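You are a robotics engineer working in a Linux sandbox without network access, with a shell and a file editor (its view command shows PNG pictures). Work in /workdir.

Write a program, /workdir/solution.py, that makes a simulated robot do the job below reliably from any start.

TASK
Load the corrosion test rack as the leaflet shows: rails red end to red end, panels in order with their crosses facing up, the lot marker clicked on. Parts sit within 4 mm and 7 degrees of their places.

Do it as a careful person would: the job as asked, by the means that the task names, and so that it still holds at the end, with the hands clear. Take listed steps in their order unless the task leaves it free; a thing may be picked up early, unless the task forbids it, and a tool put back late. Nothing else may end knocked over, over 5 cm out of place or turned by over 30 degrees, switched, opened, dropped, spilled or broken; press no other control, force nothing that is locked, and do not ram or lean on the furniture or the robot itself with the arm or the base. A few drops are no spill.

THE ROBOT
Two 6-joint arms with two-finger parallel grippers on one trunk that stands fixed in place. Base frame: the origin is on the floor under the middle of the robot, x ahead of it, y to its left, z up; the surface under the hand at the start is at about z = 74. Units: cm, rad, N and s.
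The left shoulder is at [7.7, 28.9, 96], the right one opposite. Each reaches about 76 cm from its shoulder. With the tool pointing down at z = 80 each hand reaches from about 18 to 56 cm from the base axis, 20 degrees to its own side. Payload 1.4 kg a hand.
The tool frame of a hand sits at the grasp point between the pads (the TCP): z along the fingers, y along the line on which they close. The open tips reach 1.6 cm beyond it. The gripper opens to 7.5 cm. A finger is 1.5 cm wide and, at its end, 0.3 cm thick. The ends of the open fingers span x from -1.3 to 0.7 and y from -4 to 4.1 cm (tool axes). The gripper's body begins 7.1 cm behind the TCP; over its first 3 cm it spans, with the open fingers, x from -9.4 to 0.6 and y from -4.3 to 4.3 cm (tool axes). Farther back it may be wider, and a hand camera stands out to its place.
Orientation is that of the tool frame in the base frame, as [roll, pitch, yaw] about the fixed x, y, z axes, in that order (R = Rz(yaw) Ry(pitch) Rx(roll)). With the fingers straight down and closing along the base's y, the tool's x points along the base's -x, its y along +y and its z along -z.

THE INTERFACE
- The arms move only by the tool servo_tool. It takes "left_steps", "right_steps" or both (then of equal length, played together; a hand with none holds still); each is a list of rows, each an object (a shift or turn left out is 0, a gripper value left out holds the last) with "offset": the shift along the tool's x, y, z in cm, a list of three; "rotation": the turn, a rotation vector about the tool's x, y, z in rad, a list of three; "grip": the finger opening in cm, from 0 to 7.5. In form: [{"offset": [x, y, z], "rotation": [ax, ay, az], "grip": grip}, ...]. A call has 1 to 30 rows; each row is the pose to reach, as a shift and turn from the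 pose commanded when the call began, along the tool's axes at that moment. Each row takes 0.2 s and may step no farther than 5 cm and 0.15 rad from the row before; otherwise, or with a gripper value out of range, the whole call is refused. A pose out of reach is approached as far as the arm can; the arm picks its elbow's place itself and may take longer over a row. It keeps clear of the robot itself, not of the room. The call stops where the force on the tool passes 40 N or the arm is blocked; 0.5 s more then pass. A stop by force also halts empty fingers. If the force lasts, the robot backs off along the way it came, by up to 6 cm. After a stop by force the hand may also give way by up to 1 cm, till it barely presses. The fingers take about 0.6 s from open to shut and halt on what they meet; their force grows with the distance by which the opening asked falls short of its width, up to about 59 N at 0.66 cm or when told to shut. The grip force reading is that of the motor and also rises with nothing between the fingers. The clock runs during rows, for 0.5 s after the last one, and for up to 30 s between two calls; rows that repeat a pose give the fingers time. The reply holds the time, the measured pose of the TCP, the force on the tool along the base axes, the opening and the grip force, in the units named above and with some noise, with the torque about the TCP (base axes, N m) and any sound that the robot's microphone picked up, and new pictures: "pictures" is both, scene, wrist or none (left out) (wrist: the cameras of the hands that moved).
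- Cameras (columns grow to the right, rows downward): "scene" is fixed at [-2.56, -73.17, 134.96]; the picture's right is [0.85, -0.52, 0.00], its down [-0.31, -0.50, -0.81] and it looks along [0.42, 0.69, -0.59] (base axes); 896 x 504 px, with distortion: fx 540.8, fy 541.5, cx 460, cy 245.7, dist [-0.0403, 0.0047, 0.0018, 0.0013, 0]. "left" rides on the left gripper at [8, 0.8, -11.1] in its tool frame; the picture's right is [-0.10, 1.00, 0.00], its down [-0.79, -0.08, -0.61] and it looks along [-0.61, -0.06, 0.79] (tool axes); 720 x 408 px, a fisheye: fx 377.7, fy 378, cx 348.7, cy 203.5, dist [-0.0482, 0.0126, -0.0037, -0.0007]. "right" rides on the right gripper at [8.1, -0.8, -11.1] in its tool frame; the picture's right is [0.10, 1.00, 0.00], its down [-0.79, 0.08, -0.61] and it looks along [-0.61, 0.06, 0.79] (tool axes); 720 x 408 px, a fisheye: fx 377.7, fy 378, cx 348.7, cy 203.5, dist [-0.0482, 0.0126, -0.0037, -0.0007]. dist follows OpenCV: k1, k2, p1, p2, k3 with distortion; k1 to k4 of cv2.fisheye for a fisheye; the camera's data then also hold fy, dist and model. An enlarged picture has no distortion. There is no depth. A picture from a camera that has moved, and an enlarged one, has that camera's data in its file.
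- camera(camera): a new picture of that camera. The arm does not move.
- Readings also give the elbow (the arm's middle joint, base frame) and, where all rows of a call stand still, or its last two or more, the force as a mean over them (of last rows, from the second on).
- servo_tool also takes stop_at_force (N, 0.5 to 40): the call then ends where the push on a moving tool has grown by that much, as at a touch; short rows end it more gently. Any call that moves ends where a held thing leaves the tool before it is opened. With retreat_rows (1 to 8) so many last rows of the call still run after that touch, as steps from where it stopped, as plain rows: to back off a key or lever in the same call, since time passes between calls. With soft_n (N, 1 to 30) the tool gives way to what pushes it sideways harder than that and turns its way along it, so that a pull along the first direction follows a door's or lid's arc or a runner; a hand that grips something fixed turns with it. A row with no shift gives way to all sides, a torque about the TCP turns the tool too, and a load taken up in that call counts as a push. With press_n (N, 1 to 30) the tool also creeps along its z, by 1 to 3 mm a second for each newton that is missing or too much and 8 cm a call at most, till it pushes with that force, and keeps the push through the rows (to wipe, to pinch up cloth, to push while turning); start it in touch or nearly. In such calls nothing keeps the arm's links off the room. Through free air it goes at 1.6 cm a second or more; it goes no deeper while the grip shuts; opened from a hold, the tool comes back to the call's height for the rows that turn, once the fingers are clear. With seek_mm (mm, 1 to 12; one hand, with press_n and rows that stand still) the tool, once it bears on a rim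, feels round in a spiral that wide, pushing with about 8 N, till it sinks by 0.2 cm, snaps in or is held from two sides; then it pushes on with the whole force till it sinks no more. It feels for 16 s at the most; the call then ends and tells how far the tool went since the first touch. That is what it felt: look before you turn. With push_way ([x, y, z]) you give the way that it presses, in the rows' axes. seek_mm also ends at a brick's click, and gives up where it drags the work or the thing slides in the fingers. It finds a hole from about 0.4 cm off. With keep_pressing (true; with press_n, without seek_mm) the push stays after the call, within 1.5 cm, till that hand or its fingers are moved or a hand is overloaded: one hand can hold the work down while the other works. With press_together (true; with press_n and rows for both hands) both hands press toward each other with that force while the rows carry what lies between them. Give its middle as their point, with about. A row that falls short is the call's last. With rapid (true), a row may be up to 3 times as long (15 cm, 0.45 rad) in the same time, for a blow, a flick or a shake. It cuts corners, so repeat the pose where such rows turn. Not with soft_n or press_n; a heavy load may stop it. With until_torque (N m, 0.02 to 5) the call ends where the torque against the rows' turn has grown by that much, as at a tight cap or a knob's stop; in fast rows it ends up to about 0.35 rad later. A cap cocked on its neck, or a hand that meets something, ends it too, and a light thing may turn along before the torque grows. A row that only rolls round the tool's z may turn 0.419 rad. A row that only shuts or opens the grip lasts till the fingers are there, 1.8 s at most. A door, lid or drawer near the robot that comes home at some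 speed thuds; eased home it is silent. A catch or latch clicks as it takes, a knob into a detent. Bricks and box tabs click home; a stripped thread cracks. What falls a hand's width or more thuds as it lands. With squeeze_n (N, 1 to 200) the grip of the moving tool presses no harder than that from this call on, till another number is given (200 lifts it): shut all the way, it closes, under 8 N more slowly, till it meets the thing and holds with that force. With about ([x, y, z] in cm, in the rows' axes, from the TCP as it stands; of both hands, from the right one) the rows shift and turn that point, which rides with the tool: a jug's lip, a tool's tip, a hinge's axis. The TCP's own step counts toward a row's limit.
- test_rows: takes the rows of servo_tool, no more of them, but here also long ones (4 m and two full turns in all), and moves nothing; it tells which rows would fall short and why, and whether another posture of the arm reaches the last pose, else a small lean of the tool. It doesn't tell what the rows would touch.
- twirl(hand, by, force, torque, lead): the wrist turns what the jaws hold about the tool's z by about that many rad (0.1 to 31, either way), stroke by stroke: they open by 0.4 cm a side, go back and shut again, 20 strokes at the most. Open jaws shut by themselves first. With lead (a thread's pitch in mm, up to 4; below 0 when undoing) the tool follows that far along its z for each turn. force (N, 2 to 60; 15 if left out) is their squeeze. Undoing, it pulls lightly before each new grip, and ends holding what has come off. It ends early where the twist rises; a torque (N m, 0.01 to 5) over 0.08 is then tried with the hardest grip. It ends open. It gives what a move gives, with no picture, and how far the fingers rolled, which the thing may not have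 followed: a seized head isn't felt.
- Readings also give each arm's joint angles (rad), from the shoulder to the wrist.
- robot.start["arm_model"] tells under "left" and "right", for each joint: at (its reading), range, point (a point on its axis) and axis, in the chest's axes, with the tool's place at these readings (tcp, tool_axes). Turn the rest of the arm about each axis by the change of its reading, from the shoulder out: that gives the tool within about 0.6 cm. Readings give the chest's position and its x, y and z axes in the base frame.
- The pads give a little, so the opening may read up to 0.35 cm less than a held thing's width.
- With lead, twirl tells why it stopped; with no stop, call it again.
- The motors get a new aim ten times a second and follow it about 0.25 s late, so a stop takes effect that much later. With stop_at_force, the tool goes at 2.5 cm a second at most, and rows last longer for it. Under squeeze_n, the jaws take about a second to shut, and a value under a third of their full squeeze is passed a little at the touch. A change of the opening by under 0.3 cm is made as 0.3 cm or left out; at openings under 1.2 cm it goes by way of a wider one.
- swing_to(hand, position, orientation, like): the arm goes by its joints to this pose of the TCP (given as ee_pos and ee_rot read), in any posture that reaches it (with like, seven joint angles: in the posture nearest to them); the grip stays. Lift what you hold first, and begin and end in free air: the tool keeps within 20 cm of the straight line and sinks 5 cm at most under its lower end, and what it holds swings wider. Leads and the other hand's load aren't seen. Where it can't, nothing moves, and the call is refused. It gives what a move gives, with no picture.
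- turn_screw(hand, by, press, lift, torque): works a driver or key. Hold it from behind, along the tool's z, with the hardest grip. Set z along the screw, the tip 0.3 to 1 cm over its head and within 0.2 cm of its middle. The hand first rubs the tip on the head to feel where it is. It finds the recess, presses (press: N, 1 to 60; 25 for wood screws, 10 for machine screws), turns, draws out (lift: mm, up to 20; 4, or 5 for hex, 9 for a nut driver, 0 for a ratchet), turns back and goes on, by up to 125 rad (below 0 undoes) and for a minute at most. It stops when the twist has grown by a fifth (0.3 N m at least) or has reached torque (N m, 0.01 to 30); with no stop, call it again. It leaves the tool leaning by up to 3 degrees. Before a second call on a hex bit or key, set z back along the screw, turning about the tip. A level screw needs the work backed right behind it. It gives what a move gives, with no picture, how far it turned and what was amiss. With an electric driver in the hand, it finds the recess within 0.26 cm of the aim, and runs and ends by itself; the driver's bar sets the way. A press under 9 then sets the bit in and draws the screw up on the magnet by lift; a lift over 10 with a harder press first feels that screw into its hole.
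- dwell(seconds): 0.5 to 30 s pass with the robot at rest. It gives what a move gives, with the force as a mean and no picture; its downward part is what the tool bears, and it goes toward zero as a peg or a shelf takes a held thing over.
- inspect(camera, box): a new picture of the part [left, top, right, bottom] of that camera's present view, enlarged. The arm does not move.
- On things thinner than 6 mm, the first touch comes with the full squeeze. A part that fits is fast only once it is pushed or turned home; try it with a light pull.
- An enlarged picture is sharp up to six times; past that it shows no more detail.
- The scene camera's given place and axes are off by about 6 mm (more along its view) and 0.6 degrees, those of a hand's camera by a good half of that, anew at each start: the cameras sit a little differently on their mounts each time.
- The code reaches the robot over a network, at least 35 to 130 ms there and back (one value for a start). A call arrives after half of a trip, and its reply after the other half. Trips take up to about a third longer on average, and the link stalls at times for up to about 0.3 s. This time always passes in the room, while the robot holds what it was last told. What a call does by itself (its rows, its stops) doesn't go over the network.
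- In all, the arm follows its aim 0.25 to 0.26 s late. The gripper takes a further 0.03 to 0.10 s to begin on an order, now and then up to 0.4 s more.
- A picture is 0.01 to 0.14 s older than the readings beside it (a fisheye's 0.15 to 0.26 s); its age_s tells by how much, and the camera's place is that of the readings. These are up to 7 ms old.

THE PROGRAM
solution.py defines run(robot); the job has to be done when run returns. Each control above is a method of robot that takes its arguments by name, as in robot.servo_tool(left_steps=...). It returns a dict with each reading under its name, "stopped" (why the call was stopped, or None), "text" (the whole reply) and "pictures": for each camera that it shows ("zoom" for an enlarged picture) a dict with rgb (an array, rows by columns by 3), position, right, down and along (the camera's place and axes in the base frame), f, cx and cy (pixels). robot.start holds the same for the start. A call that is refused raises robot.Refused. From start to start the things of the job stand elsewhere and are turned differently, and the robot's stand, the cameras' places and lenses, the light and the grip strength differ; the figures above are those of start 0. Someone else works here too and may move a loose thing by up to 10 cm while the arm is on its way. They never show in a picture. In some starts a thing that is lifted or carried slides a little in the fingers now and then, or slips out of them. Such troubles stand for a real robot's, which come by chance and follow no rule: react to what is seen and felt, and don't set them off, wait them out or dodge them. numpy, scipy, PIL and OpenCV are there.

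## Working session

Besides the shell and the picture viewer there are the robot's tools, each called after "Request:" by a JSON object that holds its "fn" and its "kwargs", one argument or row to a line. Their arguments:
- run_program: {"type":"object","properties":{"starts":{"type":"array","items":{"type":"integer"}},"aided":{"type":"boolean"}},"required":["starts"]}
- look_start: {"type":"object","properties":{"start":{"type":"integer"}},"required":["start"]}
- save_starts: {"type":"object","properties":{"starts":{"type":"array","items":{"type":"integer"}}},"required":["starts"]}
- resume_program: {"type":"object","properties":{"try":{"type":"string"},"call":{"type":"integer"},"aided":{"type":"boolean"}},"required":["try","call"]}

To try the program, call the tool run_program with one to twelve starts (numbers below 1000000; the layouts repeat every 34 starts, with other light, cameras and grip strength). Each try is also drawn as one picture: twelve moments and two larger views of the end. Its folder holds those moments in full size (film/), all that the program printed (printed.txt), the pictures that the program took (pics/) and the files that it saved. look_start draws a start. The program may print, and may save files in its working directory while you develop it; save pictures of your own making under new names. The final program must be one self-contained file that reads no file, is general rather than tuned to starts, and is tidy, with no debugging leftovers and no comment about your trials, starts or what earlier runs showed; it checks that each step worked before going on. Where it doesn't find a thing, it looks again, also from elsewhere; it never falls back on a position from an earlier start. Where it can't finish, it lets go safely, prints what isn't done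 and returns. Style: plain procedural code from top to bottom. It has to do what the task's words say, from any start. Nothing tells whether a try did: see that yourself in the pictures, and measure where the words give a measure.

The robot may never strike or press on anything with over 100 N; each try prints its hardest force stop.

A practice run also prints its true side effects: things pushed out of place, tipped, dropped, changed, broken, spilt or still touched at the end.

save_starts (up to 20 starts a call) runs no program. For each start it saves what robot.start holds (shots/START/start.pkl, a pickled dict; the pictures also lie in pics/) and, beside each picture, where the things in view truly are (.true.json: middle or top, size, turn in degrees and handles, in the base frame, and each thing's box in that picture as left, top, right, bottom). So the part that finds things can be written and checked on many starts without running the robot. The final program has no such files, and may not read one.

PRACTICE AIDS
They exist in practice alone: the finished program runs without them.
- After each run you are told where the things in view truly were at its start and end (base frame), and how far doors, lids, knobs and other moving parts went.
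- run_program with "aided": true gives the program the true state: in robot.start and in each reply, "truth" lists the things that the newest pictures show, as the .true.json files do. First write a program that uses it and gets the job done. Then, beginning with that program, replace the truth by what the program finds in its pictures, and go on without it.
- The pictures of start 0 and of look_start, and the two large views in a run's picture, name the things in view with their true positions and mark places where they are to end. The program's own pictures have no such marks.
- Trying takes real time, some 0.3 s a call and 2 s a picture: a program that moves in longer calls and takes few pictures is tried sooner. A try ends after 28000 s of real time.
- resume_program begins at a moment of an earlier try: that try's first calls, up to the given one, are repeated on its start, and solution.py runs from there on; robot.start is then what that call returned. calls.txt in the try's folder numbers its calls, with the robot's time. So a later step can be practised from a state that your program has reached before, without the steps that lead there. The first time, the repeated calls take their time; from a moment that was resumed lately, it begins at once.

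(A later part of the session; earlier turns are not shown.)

```bash
cd /workdir && wc -l src/*.py && cat src/75_look.py
```

```text
    91 src/10_head.py
   120 src/20_shapes.py
   156 src/30_arm.py
   254 src/40_motion.py
   236 src/50_vision.py
   408 src/60_find.py
   366 src/70_plan.py
   273 src/75_look.py
   399 src/80_job.py
  2303 total


# ---------------------------------------------------------------- looking

LOOKOUTS = [(x, y, 3) for x, y in ((0, -22), (0, 22), (0, 0), (-14, -35), (-14, 35), (14, -25), (14, 25), (-16, 0))]  # on the board


def new_view(camera, picture=None):
    """A view, with the pose that its camera is expected to have."""
    picture = picture or STATE['robot'].camera(camera=camera)['pictures'][camera]
    if camera == 'scene':
        return make_view(camera, picture, STATE['scene']['pose'] if 'scene' in STATE else given_pose(picture))
    return make_view(camera, picture, tool_pose(camera) @ ARMS[camera]['mount'])


def calibrate(hand):
    """Finds how the camera truly sits on a hand, from where it shows the fingers."""
    doubt = doubt_of(0.25, 0.003)
    for opening in (2.5, 7.5):
        set_grip(hand, opening, 3)
        view = new_view(hand)
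        fingers = [body for body in view['robot'] if body['name'] == hand + ' fingers']
        motion, found, _, left = fit([view], fingers, view['pose'][:3, 3], doubt)
        if found[0] > 0.4:
            ARMS[hand]['mount'], doubt = inv(motion @ tool_pose(hand)) @ view['pose'], 2 * left
        log('mount', hand, opening, found, ARMS[hand]['mount'][:3, 3])  #DBG
    ARMS[hand]['order'] = ARMS[hand]['read']
    return dict(view, pose=tool_pose(hand) @ ARMS[hand]['mount'])


def locate(view):
    """Corrects a view by the things that stand still; a hand's view so tells where that hand truly is."""
    camera, best = view['camera'], (0.5, None)
    if camera == 'scene':
        doubt, pivot = doubt_of(0.05, 0.001) if STATE['scene']['located'] else doubt_of(0.8, 0.012), None
    else:
        doubt, pivot = reading_doubt(camera), tool_pose(camera)[:3, 3]
    for still, widening, handicap in ((None, 1, 0), (None, 9, 0.02), ([THINGS['board']], 2, 0.08)):
        if best[0] < 0.62:
            trial = dict(view, robot=[dict(body) for body in view['robot']])
            match = align_camera(trial, widening * doubt, pivot, still)
            log(' locate', camera, match, change_of(tool_pose(camera), trial['pose'] @ inv(ARMS[camera]['mount'])) * [1, 1, 1, 57, 57, 57] if camera in ARMS else '')  #DBG
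            best = max(best, (match - handicap, trial), key=lambda result: result[0])
    if best[1]:
        view.update(best[1], located=True)
        if camera not in TINTS:
            learn_tint(view)
        if camera == 'scene':
            STATE['scene'] = view
        else:
            learn_error(camera, view['pose'] @ inv(ARMS[camera]['mount']))
    return view['located']


def look(camera):
    view = new_view(camera)
    locate(view)
    snap('look', view)  #DBG
    return view


def close_up(view, point, radius):
    """An enlarged view of a point, from a camera that has not moved since the given view; none if it is out of sight."""
    pixel = project(view, point[None])[0]
    if not inside(view, pixel, 10):
        return []
    half = np.clip(radius * view['focal'][0] / norm(point - view['pose'][:3, 3]), 55, 190)
    pixel = np.clip(pixel, half + 1, view['size'] - half - 1)
    picture = STATE['robot'].inspect(camera=view['camera'], box=[int(v) for v in (*pixel - half, *pixel + half)])['pictures']['zoom']
    zoom = make_view(view['camera'], picture, view['pose'] @ inv(view['given']) @ given_pose(picture))
    trial = dict(zoom, camera=None)
    match = align_camera(trial, doubt_of(0.12, 0.001), point)
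    log(' zoom', view['camera'], match, (trial['pose'] @ inv(zoom['pose']) @ frame(point))[:3, 3] - point)  #DBG
    zoom.update(pose=trial['pose'] if match > 0.5 else zoom['pose'], located=match > 0.5 or view['located'])
    snap('zoom', zoom)  #DBG
    return [zoom]


def believe(views, thing, narrow, wide, margin=0.07):
    """Takes on the better of two fits, each given as a share of edges, a count of points and a pose.

    Tells whether the thing is there, or None where the views show too little of it."""
    edges, points, pose = narrow
    if wide[0] > edges + margin and wide[1] > 40:
        shown = sum(len(visible_edges(view, [dict(thing, pose=wide[2])])[0]) for view in views)
        before = sum(len(visible_edges(view, [thing])[0]) for view in views)
        if (wide[0] - 0.3) * min(shown / max(before, 1), 1) > edges - 0.3 + margin:
            edges, points, pose = wide
    colours, count = paint_share(views, dict(thing, pose=pose))
    log('  match', thing['name'], 'edges', narrow[0], wide[0], points, 'colours', colours, count, change_of(thing['pose'], pose) * [1, 1, 1, 57, 57, 57])  #DBG
    if edges > 0.6 or (edges > 0.48 and (colours > 0.3 or count < 20)):
        thing['pose'] = pose
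        return True
    return False if points > 40 else None


def spread_of(thing, doubt):
    """How far a part's corners may be off within a doubt."""
    return np.sqrt(np.trace(doubt[:3, :3]) + np.trace(doubt[3:, 3:]) * {'marker': 0.2, 'panel': 4}.get(thing['kind'], 3) ** 2)


def examine(name, views):
    """Refines the pose of a thing at rest, and tells whether it is still about there."""
    thing, fits = THINGS[name], []
    flat = name == 'base' and base_is_steady()
    for shift, tilt in ((0.12, 0.003), (0.5, 0.003 if flat else 0.03)):
        trial = dict(thing)
        match = adjust(views, trial, shift, shift / {'marker': 1.5, 'panel': 4}.get(thing['kind'], 10), tilt)
        fits.append((*match, level(trial['pose']) if flat else trial['pose']))
    there = believe(views, thing, *fits)
    carry_along()
    return there


def is_gone(name, view):
    """Whether a hand's view misses a thing. Glare can hide its edges, so the scene camera and the last search have a say."""
    thing, lost = THINGS[name], STATE['lost']
    if examine(name, [view]) is not False:
        return False
    found_again = lost.get('name') == name and norm(middle_of(lost) - middle_of(thing)) < 0.5
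    return not (found_again and paint_share([view], thing)[0] > 0.6 or examine(name, close_up(STATE['scene'], middle_of(thing), 8)))


def notice_changes(view):
    """Checks that a view does not show bare ground where a loose thing should be."""
    for name, thing in list(THINGS.items()):
        if view['located'] and name not in ('board', 'leaflet') and not thing['hand'] and not thing['seated']:
            pixels, seen = showing(view, thing, *spots_of(thing)[:2])
            bare = sample(painted(view, 'wood') | painted(view, 'table') & (name != 'blue'), pixels[seen])
            if bare.sum() > max(15, 0.6 * len(bare)) and is_gone(name, view):
                lose(name)


def between_pads(hold, grasp):
    """The nearest hold that the pads allow: a part can only slide and swing between them."""
    slip = hold @ grasp
    return frame(slip[:3, 3] * (1, 0, 1), turn_of(slip) * Y) @ inv(grasp)


def check_hold(name, views):
    """Refines how a part sits in the fingers, and tells whether it is there.

    The less the views pin it down, the better a far slide has to match before it is believed."""
    thing, fits = THINGS[name], []
    tool = tool_pose(thing['hand'])
    start = dict(thing, pose=tool @ between_pads(thing['hold'], thing['grasp']))
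    for slide, swing in ((0.06, 0.01), (0.2, 0.05), (0.5, 0.15)):
        doubt = doubt_of(np.array([slide, 0.03, slide]), np.array([0.005, swing, 0.005]), tool)
        motion, found, counts, left = fit(views, [start], apply(tool, [(0, 0, 1)])[0], doubt)
        fits.append((found[0] * min(1, counts[0] / 15), counts[0], motion @ start['pose']))
    margin = np.interp(spread_of(thing, left), (0.1, 0.18, 0.24), (0.02, 0.07, 0.25))
    there = believe(views, thing, fits[0], fits[2] if fits[2][0] > fits[1][0] + 0.03 else fits[1], margin)
    thing['hold'] = inv(tool) @ thing['pose']
    log('  hold', name, change_of(np.eye(4), thing['hold'] @ thing['grasp']) * [1, 1, 1, 57, 57, 57], 'spread', spread_of(thing, left), len(views))  #DBG
    accuracy(name)  #DBG
    return there


def park(hand):
    """Takes an arm out of the way, to its side or behind, whichever hides less from the scene camera."""
    side, eye = SIDE[hand], STATE['scene']['pose'][:3, 3]
    goals = frame([(20, 55 * side, 98), (-7, 53 * side, 99)], np.outer([1.0, 2.1], side * Z)) @ frame(turn=np.pi * Y)
    rays = unit(apply(THINGS['board']['pose'], [(x, y, 3) for x in range(-18, 19, 6) for y in range(-36, 37, 6)]) - eye)
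    centres, radii = arm_balls(hand, solve(hand, goals)[0], hand_balls(2))
    hidden = (norm(np.cross(centres[:, :, None] - eye, rays), axis=-1) < radii[:, None] + 3).any(1).mean(1)
    goal = goals[np.argmin(hidden + [0, 0.03])]
    if apart(tool_pose(hand), goal)[0] > 4:
        travel(hand, goal)


def look_at(point, facing=Z):
    """A view of a point from a free hand, if one can get there."""
    for hand in sorted(HANDS, key=lambda hand: norm(arm_axis(hand) - point)):
        if not load_of(hand):
            if not load_of(OTHER[hand]) and norm(tool_pose(OTHER[hand])[:3, 3] - point) < 35:
                park(OTHER[hand])
            if any(try_travel(hand, goal) for goal in vantages(hand, point, facing)[:12:3]):
                return [look(hand)]
    return []


def side_views(thing):
    """An enlarged view of a part, from a free hand that faces it. Of a held marker it also shows what lies below."""
    facing = tool_pose(thing['hand'])[:3, 1] if thing['hand'] and thing['kind'] != 'panel' else thing['pose'][:3, 0]
    point = middle_of(thing) - 2.5 * Z * bool(thing['hand'] and thing['kind'] == 'marker')
    size = np.ptp(thing['shape']['points'], axis=0).max() / 2 + 6
    return [zoom for view in look_at(point, facing) if view['located'] for zoom in close_up(view, middle_of(thing) - 2 * Z, size)]


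def missing():
    return [name for name in ('base',) + RAILS + ('marker',) + PANELS if name not in THINGS]


def spot_missing(views, least):
    """Enters the missing things that the views show. One that was lost is first looked for where it was."""
    views, lost = [view for view in views if view['located']], STATE['lost']
    if not views:
        return
    if lost.get('name') in missing() and not lost['hand'] and (lost['seated'] or lost['kind'] == 'base'):
        THINGS[lost['name']] = lost
        if not examine(lost['name'], views):
            del THINGS[lost['name']]
        carry_along()
    spot_in_holders(views)
    for name in missing():
        spot(name, views, least, middle_of(lost) if lost else None, [lost['pose']] if lost.get('name') == name and not lost['hand'] else [])
        carry_along()


def search():
    """Looks for the things that are missing, from ever more places. The fewer the views, the better a match has to be."""
    places, lost = list(apply(THINGS['board']['pose'], LOOKOUTS)), STATE['lost']
    if lost:
        near = middle_of(lost) * (1, 1, 0) + places[0] * Z
        places = [near] + sorted(places, key=lambda place: norm(place - near))
    for hand in HANDS:
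        park(hand)
        if not load_of(hand):
            set_grip(hand, 7.5)
    scene = look('scene')
    for place in places:
        views = close_up(scene, place, 16) if missing() else []
        for side, least in ((0, 1.1), (1.2, 1.0), (-1.2, 0.7)) if place is places[0] else ((0, 0.85),):
            if missing():
                log('search', missing(), place)  #DBG
                views += look_at(place, unit(Z + side * Y))
                spot_missing(views + [scene], least)
    STATE['last seen'] = []
    if missing():
        raise Stuck('cannot find: ' + ', '.join(missing()))


def make_sure_of(name, visits):
    """Looks more closely until it is plain which way round a panel or the marker lies."""
    thing = THINGS[name]
    for visit in range(visits + 1):
        if not thing['sure'] and thing['kind'] in ('panel', 'marker'):
            views = side_views(thing) if visit else close_up(STATE['scene'], middle_of(thing), 5)
            if views and (check_hold(name, views) if thing['hand'] else examine(name, views)):
                read_marks(views, thing)


def survey(robot):
    """Gets to know the arms and finds the board, the leaflet and the parts."""
    STATE.update({'robot': robot, 'setbacks': 0, 'lost': {}, 'last seen': [], 'put aside': []})
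    for hand in HANDS:
        ARMS[hand] = dict(normal=np.eye(22), sum=np.zeros(22), model=np.zeros(22), fix=np.eye(4), rest=np.zeros(6))
    note(robot.start)
    for hand, arm in ARMS.items():
        arm['mount'] = inv(arm['read']) @ given_pose(robot.start['pictures'][hand])
    views = [new_view('scene', robot.start['pictures']['scene'])] + [calibrate(hand) for hand in HANDS]
    others = [(28, 32, 103), (22, 48, 103), (32, 14, 105)]
    while not spot_board(views):
        if not others:
            raise Stuck('cannot find the board')
        x, y, z = others.pop(0)
        for hand in HANDS:
            travel(hand, frame((x, y * SIDE[hand], z), (np.pi - 0.25) * Y))
        views = [new_view(camera) for camera in ('scene',) + HANDS]
    STATE['scene'] = views[0]
    views = [view for view in views if locate(view)]
    leaflet_seen = spot_leaflet(views)
    for hand in HANDS:
        park(hand)
    views = [view for view in views if view['fisheye']] + [look('scene')]
    if not leaflet_seen:
        spot_leaflet(views)
    views += [zoom for place in apply(THINGS['board']['pose'], LOOKOUTS[:3]) for zoom in close_up(views[-1], place, 18)]
    spot_missing(views, 0.9)
    for name in ORDER:
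        if name in THINGS:
            read_marks(views, THINGS[name])
            make_sure_of(name, 0)
```

```bash
cd /workdir && cat src/50_vision.py
```

```text
# ---------------------------------------------------------------- fitting the model to pictures

def given_pose(picture):
    left, _, right = np.linalg.svd(np.array([picture['right'], picture['down'], picture['along']]).T)
    pose = frame(picture['position'])
    pose[:3, :3] = left @ right
    return pose


def robot_bodies():
    """The robot as it hides things from a camera."""
    bodies = [dict(name='robot', shape=shape('chest'), pose=np.eye(4), camera='')]
    for hand in HANDS:
        tool, opening = tool_pose(hand), ARMS[hand]['opening']
        bodies.append(dict(name=hand + ' fingers', shape=shape('fingers', round(opening, 2)), pose=tool, camera=hand))
        bodies.append(dict(name='robot', shape=shape('palm', round(opening, 1)), pose=tool, camera=hand))
        joints = [arm_axis(hand) - 10 * Z, *forward(hand, solve(hand, tool)[0])[1][:4], apply(tool, [(-TOOL_OFFSET, 0, -12)])[0]]
        for a, b, length, radius in zip(joints, joints[1:], (10, 26, 25, 7, 5), (5, 5, 4.5, 4.5, 3.5)):
            way = unit(b - a)
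            pose = from_axes(unit(np.cross(way, (1, 2, 3))), way, a)
            bodies.append(dict(name='robot', shape=shape('link', length, radius), pose=pose, camera=hand))
    return bodies


def make_view(camera, picture, pose):
    rgb = np.ascontiguousarray(picture['rgb'])
    zoomed = not picture.get('model')
    return dict(camera=camera, rgb=rgb, smooth=cv2.GaussianBlur(rgb.astype(np.float32), (0, 0), 0.7), size=np.array(rgb.shape[1::-1]),
                focal=np.array([picture['f'], picture.get('fy', picture['f'])]),
                centre=np.array([picture['cx'], picture['cy']]) - 0.5 * zoomed,
                dist=np.zeros(5) if zoomed else np.array(picture['dist'], float),
                fisheye=picture.get('model') == 'fisheye', pose=pose, given=given_pose(picture), robot=robot_bodies(), maps={}, located=False)


def project(view, points):
    """The pixels of points; those that the lens cannot show land far outside the picture."""
    x, y, z = np.moveaxis((points - view['pose'][:3, 3]) @ view['pose'][:3, :3], -1, 0)
    k, radius = view['dist'], np.maximum(np.hypot(x, y), 1e-9)
    angle = np.arctan2(radius, z)
    if view['fisheye']:
        scale = angle * np.polyval([*k[::-1], 1], angle ** 2) / radius
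        x, y = x * scale, y * scale
    else:
        x, y = x / np.maximum(z, 1e-3), y / np.maximum(z, 1e-3)
        r2 = x * x + y * y
        scale = np.polyval([k[4], k[1], k[0], 1], r2)
        x, y = x * scale + 2 * k[2] * x * y + k[3] * (r2 + 2 * x * x), y * scale + k[2] * (r2 + 2 * y * y) + 2 * k[3] * x * y
    pixels = np.stack([x, y], -1) * view['focal'] + view['centre']
    pixels[angle > (0.9 if k.any() and not view['fisheye'] else 1.3)] = -1e4
    return pixels


def rays_of(view, pixels):
    flat = (np.asarray(pixels, float) - view['centre']) / view['focal']
    undistort = cv2.fisheye.undistortPoints if view['fisheye'] else cv2.undistortPoints
    flat = undistort(flat.reshape(-1, 1, 2), np.eye(3), view['dist'])[:, 0]
    return unit(np.column_stack([flat, np.ones(len(flat))])) @ view['pose'][:3, :3].T


def inside(view, pixels, rim=3):
    return ((pixels > rim) & (pixels < view['size'] - 1 - rim)).all(-1)


def sample(image, pixels):
    columns = np.clip(np.rint(pixels[..., 0]), 0, image.shape[1] - 1).astype(int)
    return image[np.clip(np.rint(pixels[..., 1]), 0, image.shape[0] - 1).astype(int), columns]


def cast(origin, rays, bodies):
    """For each ray the first hit: its depth, the normal and paint there, and the number of the body."""
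    depth, normal = np.full(len(rays), 1e9), np.zeros((len(rays), 3))
    paint, owner = np.full(len(rays), '', 'U6'), np.full(len(rays), -1)
    for number, body in enumerate(bodies):
        turn = body['pose'][:3, :3]
        start, ways = (origin - body['pose'][:3, 3]) @ turn, rays @ turn
        for solid in body['shape']['solids']:
            middle, planes = solid['middle'] - start, solid['planes']
            along = ways @ middle
            near = np.nonzero((middle @ middle - along * along < solid['radius'] ** 2) & (along > -solid['radius']))[0]
            if len(near):
                slope = ways[near] @ planes[:, :3].T
                cross = -(planes[:, 3] + planes[:, :3] @ start) / np.where(np.abs(slope) < 1e-9, 1e-9, slope)
                entry = np.where(slope <= -1e-9, cross, -1e9)
                face, entry = entry.argmax(1), entry.max(1)
                hit = (entry < np.where(slope > -1e-9, cross, 1e9).min(1)) & (entry > 0) & (entry < depth[near])
                near = near[hit]
                depth[near], normal[near], paint[near], owner[near] = entry[hit], planes[face[hit], :3] @ turn.T, solid['paint'], number
    return depth, normal, paint, owner


def scene_of(view, movers=()):
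    """All bodies in a view, beginning with the movers."""
    names = [body['name'] for body in movers]
    return list(movers) + [body for body in list(THINGS.values()) + view['robot'] if body['name'] not in names]


def visible_edges(view, movers):
    """Points on the movers' edges that show in a view, the edges' normals in the picture, and their owners."""
    origin, bodies, focal = view['pose'][:3, 3], scene_of(view, movers), view['focal'][0]
    points = np.vstack([apply(body['pose'], body['shape']['points']) for body in movers])
    ways = np.vstack([body['shape']['ways'] @ body['pose'][:3, :3].T for body in movers])
    owners = np.concatenate([np.full(len(body['shape']['points']), k) for k, body in enumerate(movers)])
    rays, depth = unit(points - origin), norm(points - origin, axis=1)
    aside = np.cross(rays, ways)
    keep = np.nonzero(inside(view, project(view, points)) & (norm(aside, axis=1) > 0.15))[0]
    if len(keep) > 2500:
        keep = keep[RANDOM.uniform(size=len(keep)) < np.maximum(focal / depth[keep] / 15, 2500 / len(keep))]
    keep = keep[cast(origin, rays[keep], bodies)[0] > depth[keep] - 0.03]
    a, b = (cast(origin, unit(rays[keep] + s * unit(aside[keep]) / focal), bodies) for s in (1.5, -1.5))
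    differs = (a[2] != b[2]) | ((a[1] * b[1]).sum(1) < 0.85) | (np.abs(a[0] - b[0]) > 0.5 + depth[keep] * 15 / focal)
    keep = keep[differs & (np.minimum(a[0], b[0]) > depth[keep] * (1 - 8 / focal) - 0.1)]
    along = unit(project(view, points[keep] + 0.01 * ways[keep]) - project(view, points[keep]))
    return points[keep], along[:, ::-1] * [-1, 1], owners[keep]


def edge_map(view, blur):
    """How near each pixel is to an edge, for twelve directions of the edge's normal."""
    if blur not in view['maps']:
        light = np.log(cv2.GaussianBlur(view['smooth'], (0, 0), max(0.5, blur / 4)) + 40)
        gx, gy = cv2.Sobel(light, cv2.CV_32F, 1, 0) / 8, cv2.Sobel(light, cv2.CV_32F, 0, 1) / 8
        xx, xy, yy = (np.einsum('ijk,ijk->ij', a, b) for a, b in ((gx, gx), (gx, gy), (gy, gy)))
        shrink, layers = max(1, int(blur // 2)), []
        if shrink > 2:
            xx, xy, yy = (cv2.resize(a, None, fx=0.5, fy=0.5, interpolation=cv2.INTER_AREA) for a in (xx, xy, yy))
        for angle in np.arange(12) * np.pi / 12:
            across = (xx + yy) / 2 + (xx - yy) * float(np.cos(2 * angle) / 2) + xy * float(np.sin(2 * angle))
            edge = np.maximum(np.sqrt(np.abs(across)) - 2.5 * np.sqrt(np.abs(xx + yy - across)), 0) ** 2
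            edge = cv2.resize(edge / (edge + 0.0004), (view['size'] // shrink).tolist(), interpolation=cv2.INTER_AREA)
            layers.append(cv2.convertScaleAbs(cv2.GaussianBlur(edge, (0, 0), blur / shrink), alpha=255))
        view['maps'][blur] = np.array(layers)
    return view['maps'][blur]


def edge_score(view, blur, pixels, normals):
    layers = edge_map(view, blur)
    limit = np.array(layers.shape[:0:-1], np.float32)
    cells = np.clip((pixels + 0.5) * (limit / view['size']).astype(np.float32), 0, limit - 1).astype(np.int16)
    return layers[np.rint(np.arctan2(normals[..., 1], normals[..., 0]) * 12 / np.pi).astype(int) % 12, cells[..., 1], cells[..., 0]]


def edge_peaks(view, pixels, normals, reach):
    """Along each normal: where the picture's edges lie, and how clear they are."""
    steps, profile = np.arange(-reach - 2, reach + 3), 0
    for aside in range(-2, 3):
        spots = ((pixels + aside * normals[:, ::-1] * [-1, 1])[:, None] + steps[:, None] * normals[:, None]).astype(np.float32)
        profile = profile + cv2.remap(view['smooth'], spots, None, cv2.INTER_LINEAR, borderMode=cv2.BORDER_REPLICATE) / 5
    slope = norm(profile[:, 2:] - profile[:, :-2], axis=2)
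    before, here, after = slope[:, :-2], slope[:, 1:-1], slope[:, 2:]
    contrast, peak = (here / (profile[:, 2:-2].mean(2) + 40)) ** 2, (here > before) & (here >= after)
    places = steps[2:-2] + peak * 0.5 * (before - after) / np.minimum(before - 2 * here + after, -1e-6)
    return places, peak * contrast / (contrast + 0.0036)


def washed_out(view, pixels):
    """Which pixels lie where the picture is too bright to show anything."""
    if 'white' not in view['maps']:
        view['maps']['white'] = cv2.erode(view['smooth'].min(-1), np.ones((3, 3))) > 243
    return sample(view['maps']['white'], pixels)


def pixel_motion(view, points, pivot):
    """The pixels of points, and how they move with a shift and a turn about the pivot."""
    pixels = project(view, points)
    by_shift = np.stack([(project(view, points + 1e-3 * axis) - pixels) / 1e-3 for axis in (X, Y, Z)], -1)
    return pixels, np.concatenate([by_shift, np.cross((points - pivot)[:, None], by_shift)], -1)


def about(pivot, change):
    return moved(frame(pivot), change) @ frame(-pivot)


def coarse_search(view, points, normals, pivot, doubt):
    """The likeliest change within the doubt, from random tries on ever sharper edge maps."""
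    some = RANDOM.permutation(len(points))[:400]
    pixels, motion = (values.astype(np.float32) for values in pixel_motion(view, points[some], pivot))
    across = np.einsum('ni,nij->nj', normals[some], motion)
    spread = np.sqrt(np.einsum('ni,ij,nj->n', across, doubt, across).mean())
    tries = RANDOM.multivariate_normal(np.zeros(6), doubt, int(np.clip(250 * spread, 500, 5000)))
    tries[0] = 0
    for blur in (12, 8, 5, 3, 2):
        if blur < max(0.8 * spread, 2.5):
            scores = in_parts(lambda part: edge_score(view, blur, pixels + np.tensordot(part, motion, (1, 2)), normals[some]).mean(1),
                              tries.astype(np.float32))
            best = tries[np.argsort(-scores * (1 - 0.004 * np.einsum('ni,ij,nj->n', tries, inv(doubt), tries)))[:40]]
            near = inv(across.T @ across / len(some) / (0.35 * blur) ** 2 + 4 * inv(doubt))
            tries = np.vstack([best, np.repeat(best, 40, 0) + RANDOM.multivariate_normal(np.zeros(6), (near + near.T) / 2, 1600)])
    return tries[0]


def settle(seen, count, pivot, doubt, change):
    """Draws a change to the nearest edges. Gives it with the edges found for each of the movers, and the doubt that is left."""
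    for width in (3, 2, 1.4, 1):
        terms = []
        for view, points, normals, owners in seen:
            pixels, motion = pixel_motion(view, apply(about(pivot, change), points), pivot + change[:3])
            reach = width * (1 if view['dist'].any() else np.sqrt(width))
            terms.append((np.einsum('ni,nij->nj', normals, motion), *edge_peaks(view, pixels, normals, int(3 * reach + 1)), reach, owners))
        step = np.zeros(6)
        for _ in range(4):
            normal, found = 15 * inv(doubt), np.zeros(count)
            pull = -normal @ change
            for across, places, clarity, reach, owners in terms:
                match = clarity * np.exp(-0.5 * ((places - (across @ step)[:, None]) / reach) ** 2)
                total = match.sum(1)
                normal = normal + across.T * (total / (total + 0.2)) @ across
                pull = pull + across.T @ ((match * places).sum(1) / (total + 0.2))
                found += np.bincount(owners, match.max(1), count)
            step = np.linalg.solve(normal, pull)
        change = change + step
    return change, found, 15 * inv(normal)


def fit(views, movers, pivot, doubt):
    """The motion that lays the movers' edges on those in the views.

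    Also gives, for each mover, the share of its edges that were found and how many points showed,
    and the doubt (a covariance of shift and turn about the pivot) that is left."""
    seen = [(view, *visible_edges(view, movers)) for view in views]
    seen = [entry for entry in seen if len(entry[1]) > 5]
    if not seen:
        return np.eye(4), np.zeros(len(movers)), np.zeros(len(movers)), doubt
    leads = sorted({0, int(np.argmax([len(entry[1]) for entry in seen]))})
    results = [settle(seen, len(movers), pivot, doubt, coarse_search(*seen[lead][:3], pivot, doubt)) for lead in leads]
    change, found, left = max(results, key=lambda result: result[1].sum())
    motion = about(pivot, change)
    counts = sum(np.bincount(owners, 1 - 0.8 * washed_out(view, project(view, apply(motion, points))), len(movers))
                 for view, points, _, owners in seen)
    return motion, np.minimum(found / np.maximum(counts, 1), 1), counts, left


def doubt_of(shifts, turns, axes=np.eye(4)):
    """A covariance of shift and turn, from deviations along the axes of a pose."""
    turn = np.kron(np.eye(2), axes[:3, :3])
    return turn @ np.diag(np.concatenate([shifts * np.ones(3), turns * np.ones(3)]) ** 2) @ turn.T
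```

```bash
cd /workdir && cat src/80_job.py
```

```text
# ---------------------------------------------------------------- handling the parts

ENTRY = {'rail': RACK_TOP - RACK_FLOOR, 'panel': 1.72, 'marker': 1.0}  # how deep a part goes in
CAUGHT = 0.68  # a part that stops this far above its seat has not gone in
MAX_SETBACKS = 7  # for each part


def raised(pose, height):
    return shifted(pose, height * way_out(pose))


def carry_to(name, pose, step=1.5, **options):
    return move_line(THINGS[name]['hand'], pose @ inv(THINGS[name]['hold']), step, **options)


def close_on(hand, name, grasp, width):
    """Shuts the fingers on a thing, which lines up with their pads."""
    thing = THINGS[name]
    hold = between_pads(inv(tool_pose(hand)) @ thing['pose'], grasp)
    log('closing', name, change_of(np.eye(4), inv(tool_pose(hand)) @ thing['pose'] @ grasp) * [1, 1, 1, 57, 57, 57])  #DBG
    set_grip(hand, 0, 6)
    if is_empty(hand, width) or ARMS[hand]['opening'] > width + 0.25:
        set_grip(hand, wide_opening(width), 4)
        if thing['hand']:
            raise Stuck('the fingers missed the ' + name)
        lose(name, 'the fingers missed the %s')
    thing.update(hand=hand, width=width, seated=False, grasp=grasp, hold=hold)
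    carry_along()


def let_go(hand):
    thing = THINGS[load_of(hand)]
    way = way_off(thing['pose'], tool_pose(hand))
    set_grip(hand, release_opening(thing['width']), 4)
    thing['hand'] = None
    for height in (2.5, HOVER - 2.5):
        move_line(hand, shifted(tool_pose(hand), height * way), 0.8)


def pick(name, hand, grasp, lean, width):
    thing = THINGS[name]
    planned, way = thing['pose'], way_off(thing['pose'] @ lean, thing['pose'] @ lean @ grasp)
    lowest = -0.12 if thing['kind'] == 'panel' and abs(planned[2, 0]) > 0.9 else 0

    def tool_at(height):
        return shifted(thing['pose'] @ lean @ grasp, height * way)

    set_grip(hand, wide_opening(width))
    travel(hand, tool_at(HOVER))
    for stage in range(3):
        view = look(hand)
        if stage == 2:
            examine(name, [view])
        elif is_gone(name, view):
            lose(name)
        if stage == 0:
            notice_changes(view)
            read_marks([view], thing)
        distance, angle = apart(planned, thing['pose'])
        if distance > 1 or angle > 0.25:
            raise Stuck('the %s lies otherwise than thought' % name)
        if stage == 0:
            move_line(hand, tool_at(2.5), 0.7, share=0.4)
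        elif stage == 1 and not feel_along(hand, [tool_at(0)], 0.5 + 0.1 * min(STATE['setbacks'], 2)):
            raise Stuck('the hand met something above the ' + name)
    if apart(tool_pose(hand), tool_at(lowest))[0] > 0.11:
        move_line(hand, tool_at(lowest))
    close_on(hand, name, lean @ grasp if np.allclose(lean[2, 2], 1) else grasp, width)
    move_line(hand, shifted(tool_pose(hand), (2 if name == 'base' else HOVER) * way), 0.6)
    check_hold(name, [look(hand)])


def rail_way(seat, hold, hand):
    """A rail has little play along its length: one end goes in first and slides up to the wall, then the other follows."""
    ways = []
    for end in (1, -1):
        corner = frame((10 * end, 0, 0.6))
        tilted = [frame((x * end, 0, z)) @ corner @ frame(turn=tilt * end * Y) @ inv(corner) for x, z, tilt in
                  ((-0.3, 2.25, 0.06), (-0.3, 1.25, 0.06), (0.27, 1.25, 0.06), (0.25, 1.25, 0), (0.2, 1.0, 0), (0.03, 0.7, 0), (0, -0.05, 0))]
        ways.append(np.array(tilted))
    return sorted(ways, key=lambda way: -solve(hand, seat @ way @ inv(hold))[1].min())[STATE['setbacks'] % 2]


def find_peg(hand, goal):
    """Where the marker has come down on the rim of its peg, tries it at places round about until it slides on.

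    A slanting hand slips forward as it bears on something, so the places lie a little behind."""
    marker, behind = THINGS['marker'], -0.1 * tool_pose(hand)[:3, 2] * (1, 1, 0)
    for k in range(10):
        if (inv(goal) @ marker['pose'])[2, 3] > CAUGHT:
            place = shifted(goal, behind + 0.08 * np.sqrt(k) * (np.cos(2.4 * k) * X + np.sin(2.4 * k) * Y))
            log('peck', k, (inv(goal) @ marker['pose'])[:3, 3], (inv(goal) @ place)[:3, 3])  #DBG
            for height, share in ((1.1, 0), (0.7, 0.4), (0.3, 0.4)):
                carry_to('marker', raised(place, ENTRY['marker'] + height), 0.5, share=share)
            feel_along(hand, [place @ inv(marker['hold'])], 0.35)


def insert(name, hand, goal, final):
    """Lines a held part up over a place on the base, by eye, and lowers it in by feel."""
    thing = THINGS[name]
    kind, seat, planned = thing['kind'], inv(THINGS['base']['pose']) @ goal, goal @ inv(thing['hold'])
    way = rail_way(goal, thing['hold'], hand) if kind == 'rail' else frame(np.outer([ENTRY[kind] + 0.4, -0.05], Z))
    edge = thing['shape']['points'][thing['shape']['points'][:, 2] < thing['shape']['points'][:, 2].min() + 0.01]

    def target(offset=np.eye(4)):
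        return THINGS['base']['pose'] @ seat @ offset

    travel(hand, raised(goal, HOVER) @ inv(thing['hold']))
    for stage in range(6):
        views = [look(hand)]
        if stage == 1:
            views += side_views(thing) or close_up(STATE['scene'], middle_of(thing) - 2 * Z, 11)
        if check_hold(name, views) and stage == 1 and kind == 'panel':
            read_marks(views[1:], thing)
            make_sure_of(name, 1)
        if examine('base', views) is False:
            lose('base')
        park(OTHER[hand])
        if stage == 0:
            notice_changes(views[0])
        distance, angle = apart(planned, target() @ inv(thing['hold']))
        if distance > 0.8 or angle > 0.1:
            raise Stuck('the %s or the base has shifted' % name)
        miss = inv(target(way[0])) @ thing['pose']
        error = norm((apply(miss, edge) - edge)[:, :2], axis=1).max()
        log('stage', stage, miss[:3, 3], turn_of(miss) * 57, 'error', error)  #DBG
        if stage >= 2 and error < 0.07 + 0.02 * (stage - 2):
            break
        for height in (1.2,) if stage == 0 else (0.7, 0.35, 0):
            carry_to(name, raised(target(way[0]), height), 0.7, share=0.4)
    STATE['clicked'] = STATE['clicked'] and name != 'marker'
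    feel_along(hand, [target(offset) @ inv(thing['hold']) for offset in way[1:]])
    if name == 'marker':
        find_peg(hand, target())
    views = [look(hand)]
    check_hold(name, views)
    examine('base', views)
    miss = inv(target()) @ thing['pose']
    log('inserted', miss[:3, 3], turn_of(miss) * 57)  #DBG
    if miss[2, 3] > CAUGHT:
        carry_to(name, raised(thing['pose'], 3), 0.5)
        raise Stuck('the %s did not go in' % name)
    sag = frame(turn=-SAG * Y * (kind == 'panel') * np.sign(seat[0, 0]))
    thing.update(seated=final, seat=seat @ sag, pose=target(sag))
    let_go(hand)
    if final and not check_seat(name, [look(hand)] + close_up(STATE['scene'], middle_of(thing), 11)):
        check_seat(name, side_views(thing))


def check_seat(name, views):
    """Checks that a part sits in its place; if not, it counts as loose again. Tells whether the views showed it well."""
    thing, fits = THINGS[name], []
    if not views:
        return False
    examine('base', views)
    for shift, turn in ((0.12, 0.01 if name in RAILS else 0.03), (0.5, 0.04 if name in RAILS else 0.12)):
        motion, found, counts, left = fit(views, [thing], middle_of(thing), doubt_of(shift, turn))
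        fits.append((found[0] * min(1, counts[0] / 15), counts[0], motion @ thing['pose']))
    seen = dict(thing)
    there = believe(views, seen, *fits)
    lean = norm(np.cross(seen['pose'][:3, 2], thing['pose'][:3, 2]))
    log('seat check', name, there, middle_of(seen) - middle_of(thing), lean * 57, 'spread', spread_of(thing, left), len(views))  #DBG
    if there is False:
        lose(name)
    miss, spread = (middle_of(seen) - middle_of(thing)) @ THINGS['base']['pose'][:3, :3], spread_of(thing, left)
    plain = there and spread < 0.15
    if name in PANELS:  # a panel has play across the rack
        miss[1] += thing['seat'][1, 3]
        thing['seat'][1, 3] = miss[1] if plain else thing['seat'][1, 3]
    if norm(miss) > max(0.38, 2 * spread) or lean > max(0.08, 0.45 * spread):
        thing.update(seated=False, pose=seen['pose'])
        raise Stuck('the %s does not sit right' % name)
    return plain


def click_marker():
    """Pushes the marker home with shut fingertips, a little harder each time, until it is heard to click."""
    marker = THINGS['marker']
    hand, slant = fingertips_on('marker', [middle_of(marker) + 1.3 * Z])

    def tips_at(height):
        return shifted(slant, middle_of(marker) + (1.3 + height) * Z)

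    park(OTHER[hand])
    set_grip(hand, 0, 4)
    travel(hand, tips_at(4))
    for height in (1.0, 0.3):
        check_seat('marker', [look(hand)])
        move_line(hand, tips_at(height), 0.5, share=0.4)
    resting = ARMS[hand]['force'][2]
    for step in [0.6] + [0.3] * 15:
        drift = (tool_pose(hand) - tips_at(0))[:3, 3] * (1, 1, 0)
        free = follow(hand, line(ARMS[hand]['order'], shifted(ARMS[hand]['order'], -0.5 * drift - step * Z), 0.15), 0)
        if STATE['clicked'] or not free or ARMS[hand]['force'][2] - resting > 35:
            break
    move_line(hand, tips_at(0.5), 0.3, share=0)
    move_line(hand, tips_at(HOVER), 0.8)
    check_seat('marker', [look(hand)])
    if not STATE['clicked']:
        raise Stuck('the marker did not click')


def drag(name):
    """Draws a lying part clear under the fingertips, if there is a way to."""
    thing, shift = THINGS[name], way_to_drag(name)
    if shift is None:
        return
    middle = middle_of(thing)
    height = 1 / np.abs(thing['pose'][2, :3] / boxes_of(thing['kind'], thing['pose'])[0][1]).max()
    hand, slant = fingertips_on(name, [middle + height * Z, middle + height * Z + shift])
    park(OTHER[hand])
    set_grip(hand, 0, 4)
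    travel(hand, shifted(slant, middle + (height + 4) * Z))
    for gap in (1.0, 0.3):
        if is_gone(name, look(hand)):
            lose(name)
        move_line(hand, shifted(slant, middle_of(thing) + (height + gap) * Z), 0.5, share=0.4)
    start, resting = tool_pose(hand), ARMS[hand]['force'][2]
    for depth in (0.9, 1.4, 1.9, 2.4):
        move_line(hand, shifted(start, -depth * Z), 0.3, share=0, stop_at_force=25)
        if ARMS[hand]['force'][2] - resting > 6:
            break
    move_line(hand, shifted(start, shift + 0.5 * unit(shift) - depth * Z), 0.3, share=0, stop_at_force=25)
    thing['pose'] = shifted(thing['pose'], (tool_pose(hand) - start)[:3, 3] * (1, 1, 0))
    log('dragged', shift, (tool_pose(hand) - start)[:3, 3], ARMS[hand]['force'])  #DBG
    for _ in range(2):
        move_line(hand, shifted(tool_pose(hand), 2.5 * Z), 0.8, share=0)


def set_down(name, hand, goal):
    thing = THINGS[name]
    travel(hand, raised(goal, HOVER if name != 'base' else 2) @ inv(thing['hold']))
    for height in (1.0, -0.05):
        view = look(hand)
        check_hold(name, [view])
        notice_changes(view)
        carry_to(name, raised(goal, height), 0.4, share=0.3 * (height > 0))
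    let_go(hand)
    thing['pose'] = goal
    if is_gone(name, look(hand)):
        lose(name)


def put_down(hand):
    """Lowers a part, as it is held, on to a free spot of the board and lets it go."""
    name = load_of(hand)
    thing, spots = THINGS[name], apply(THINGS['board']['pose'], RANDOM.uniform((-13, -32, 0), (13, 32, 0), (600, 3)))
    poses = frame(turn=RANDOM.uniform(-np.pi, np.pi, (600, 1)) * Z) @ thing['pose']
    corners = apply(poses, thing['shape']['points'])
    poses = shifted(poses, spots + (0.1 - corners[..., 2].min(1, keepdims=True)) * Z - corners.mean(1) * (1, 1, 0))
    poses = poses[clear_on_board(name, poses, 1.5)]
    if len(poses):
        costs = reach_costs(hand, name, poses, inv(thing['hold'])[None], np.array([thing['width']]), release_opening)[:, 0]
        if np.isfinite(costs.min()):
            goal = poses[(costs + 0.02 * apart(poses, thing['pose'])[0]).argmin()]
            travel(hand, raised(goal, HOVER) @ inv(thing['hold']))
            look(hand)
    feel_along(hand, [shifted(tool_pose(hand), (BOARD_Z - apply(thing['pose'], thing['shape']['points'])[:, 2].min()) * Z)])
    let_go(hand)


def hand_over(name, giver, meeting, grasp, width):
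    thing, taker = THINGS[name], OTHER[giver]
    travel(giver, meeting @ inv(thing['hold']))
    check_hold(name, [look(giver)])
    set_grip(taker, wide_opening(width))
    travel(taker, thing['pose'] @ grasp @ frame(-HOVER * Z))
    for back in (2.5, 0, 0):
        view = new_view(taker)
        held = [thing] + [body for body in view['robot'] if body['name'] == giver + ' fingers']
        match = align_camera(view, 2 * reading_doubt(taker), tool_pose(taker)[:3, 3], held)
        log(' meet', match, change_of(tool_pose(taker), view['pose'] @ inv(ARMS[taker]['mount'])) * [1, 1, 1, 57, 57, 57])  #DBG
        snap('meet', view)  #DBG
        if match > 0.3:
            learn_error(taker, view['pose'] @ inv(ARMS[taker]['mount']), 0)
        if not feel_along(taker, [thing['pose'] @ grasp @ frame(-back * Z)]):
            raise Stuck('the hands met too early')
    old_width = thing['width']
    close_on(taker, name, grasp, width)
    set_grip(giver, wide_opening(old_width), 4)
    move_line(giver, tool_pose(giver) @ frame(-HOVER * Z), 0.8)
    park(giver)
    check_hold(name, [look(taker)])


# ---------------------------------------------------------------- the job

def is_done(name):
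    return is_seated(name) and (name != 'marker' or STATE['clicked'])


def most_urgent(due):
    """The thing to be handled next, and the poses to bring it to.

    Before the first rail goes in, the base has to stand firm and the marker must not teeter on the edge of the board."""
    held, marker = load_of('left') or load_of('right'), THINGS['marker']['pose'][:3, 3]
    preparing = not held and due == ORDER[0] and STATE['setbacks'] < 3
    if preparing and inset([marker])[0] < 0.4 and marker[2] > BOARD_Z + 0.5:
        return 'marker', places_aside('marker')
    if held == 'base' or preparing and not base_is_steady() and len(steady_poses()):
        return 'base', steady_poses()
    if held not in (None, due):
        return held, places_aside(held)
    return due, THINGS['base']['pose'] @ seats_of(due)


def take_step(due):
    """Does the next step towards having a part in its seat."""
    if missing():
        search()
    if THINGS[due]['seated']:
        return click_marker()
    name, goals = most_urgent(due)
    make_sure_of(name, 3)
    step = plan(name, goals)
    blocker = step is None and not THINGS[name]['hand'] and in_the_way(name, goals)
    if blocker:
        name, step = blocker, plan(blocker, places_aside(blocker))
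    if step is None:
        if THINGS[name]['hand']:
            put_down(THINGS[name]['hand'])
        elif abs(THINGS[name]['pose'][2, 2]) < 0.9 or name == 'marker':
            drag(name)
        lose(name, 'there is no way to bring the %s to its place')
    log('STEP', name, step['do'], step['hand'], step['cost'], step.get('width'), step['grasp'][:3, 2:].T.ravel() if 'grasp' in step else '')  #DBG
    park(OTHER[step['hand']])
    final = name == due and step['do'] == 'place'
    if step['do'] == 'pick':
        pick(name, step['hand'], step['grasp'], step['lean'], step['width'])
    elif step['do'] == 'hand over':
        hand_over(name, step['hand'], step['goal'], step['grasp'], step['width'])
    elif final or name in PANELS:
        insert(name, step['hand'], step['goal'], final)
    else:
        set_down(name, step['hand'], step['goal'])


def back_off():
    """After a setback: hands that are close to something rise clear."""
    for hand in HANDS:
        if free_space(hand, solve(hand, tool_pose(hand))[0][None])[0] < 1.5:
            move_line(hand, shifted(tool_pose(hand), 4 * Z), 0.7, stop_at_force=25)


def check_rack():
    """With the hands clear, looks whether every part is still in its place."""
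    for hand in HANDS:
        park(hand)
    views = close_up(look('scene'), middle_of(THINGS['base']) + 3 * Z, 15)
    for name in ORDER:
        check_seat(name, views)


def load_rack():
    """Works through the parts in their order; after a setback it backs off, looks and plans anew."""
    setbacks, setback = dict.fromkeys(ORDER + (None,), 0), None
    while True:
        name = next((name for name in ORDER if not is_done(name)), None)
        STATE['setbacks'] = setbacks[name]
        try:
            if setback:
                back_off()
            setback = None
            if name is None:
                return check_rack()
            take_step(name)
        except Stuck as reason:
            log('SETBACK', reason)  #DBG
            print('setback', name, reason)  #DBG
            setback = reason
            setbacks[name] += 1
            if setbacks[name] > MAX_SETBACKS:
                raise


def withdraw():
    """Puts down what is held and takes the hands clear."""
    for hand in HANDS:
        try:
            if load_of(hand):
                put_down(hand)
            back_off()
            park(hand)
        except Stuck as reason:
            print('The %s hand is not back at its side: %s.' % (hand, reason))


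def run(robot):
    try:
        survey(robot)
        report()  #DBG
        load_rack()
    except Stuck as reason:
        print('Stopped: %s. Not done: %s.' % (reason, ', '.join(name for name in ORDER if not is_done(name)) or 'the last check'))
        if 'scene' in STATE:
            withdraw()
    report()  #DBG
```

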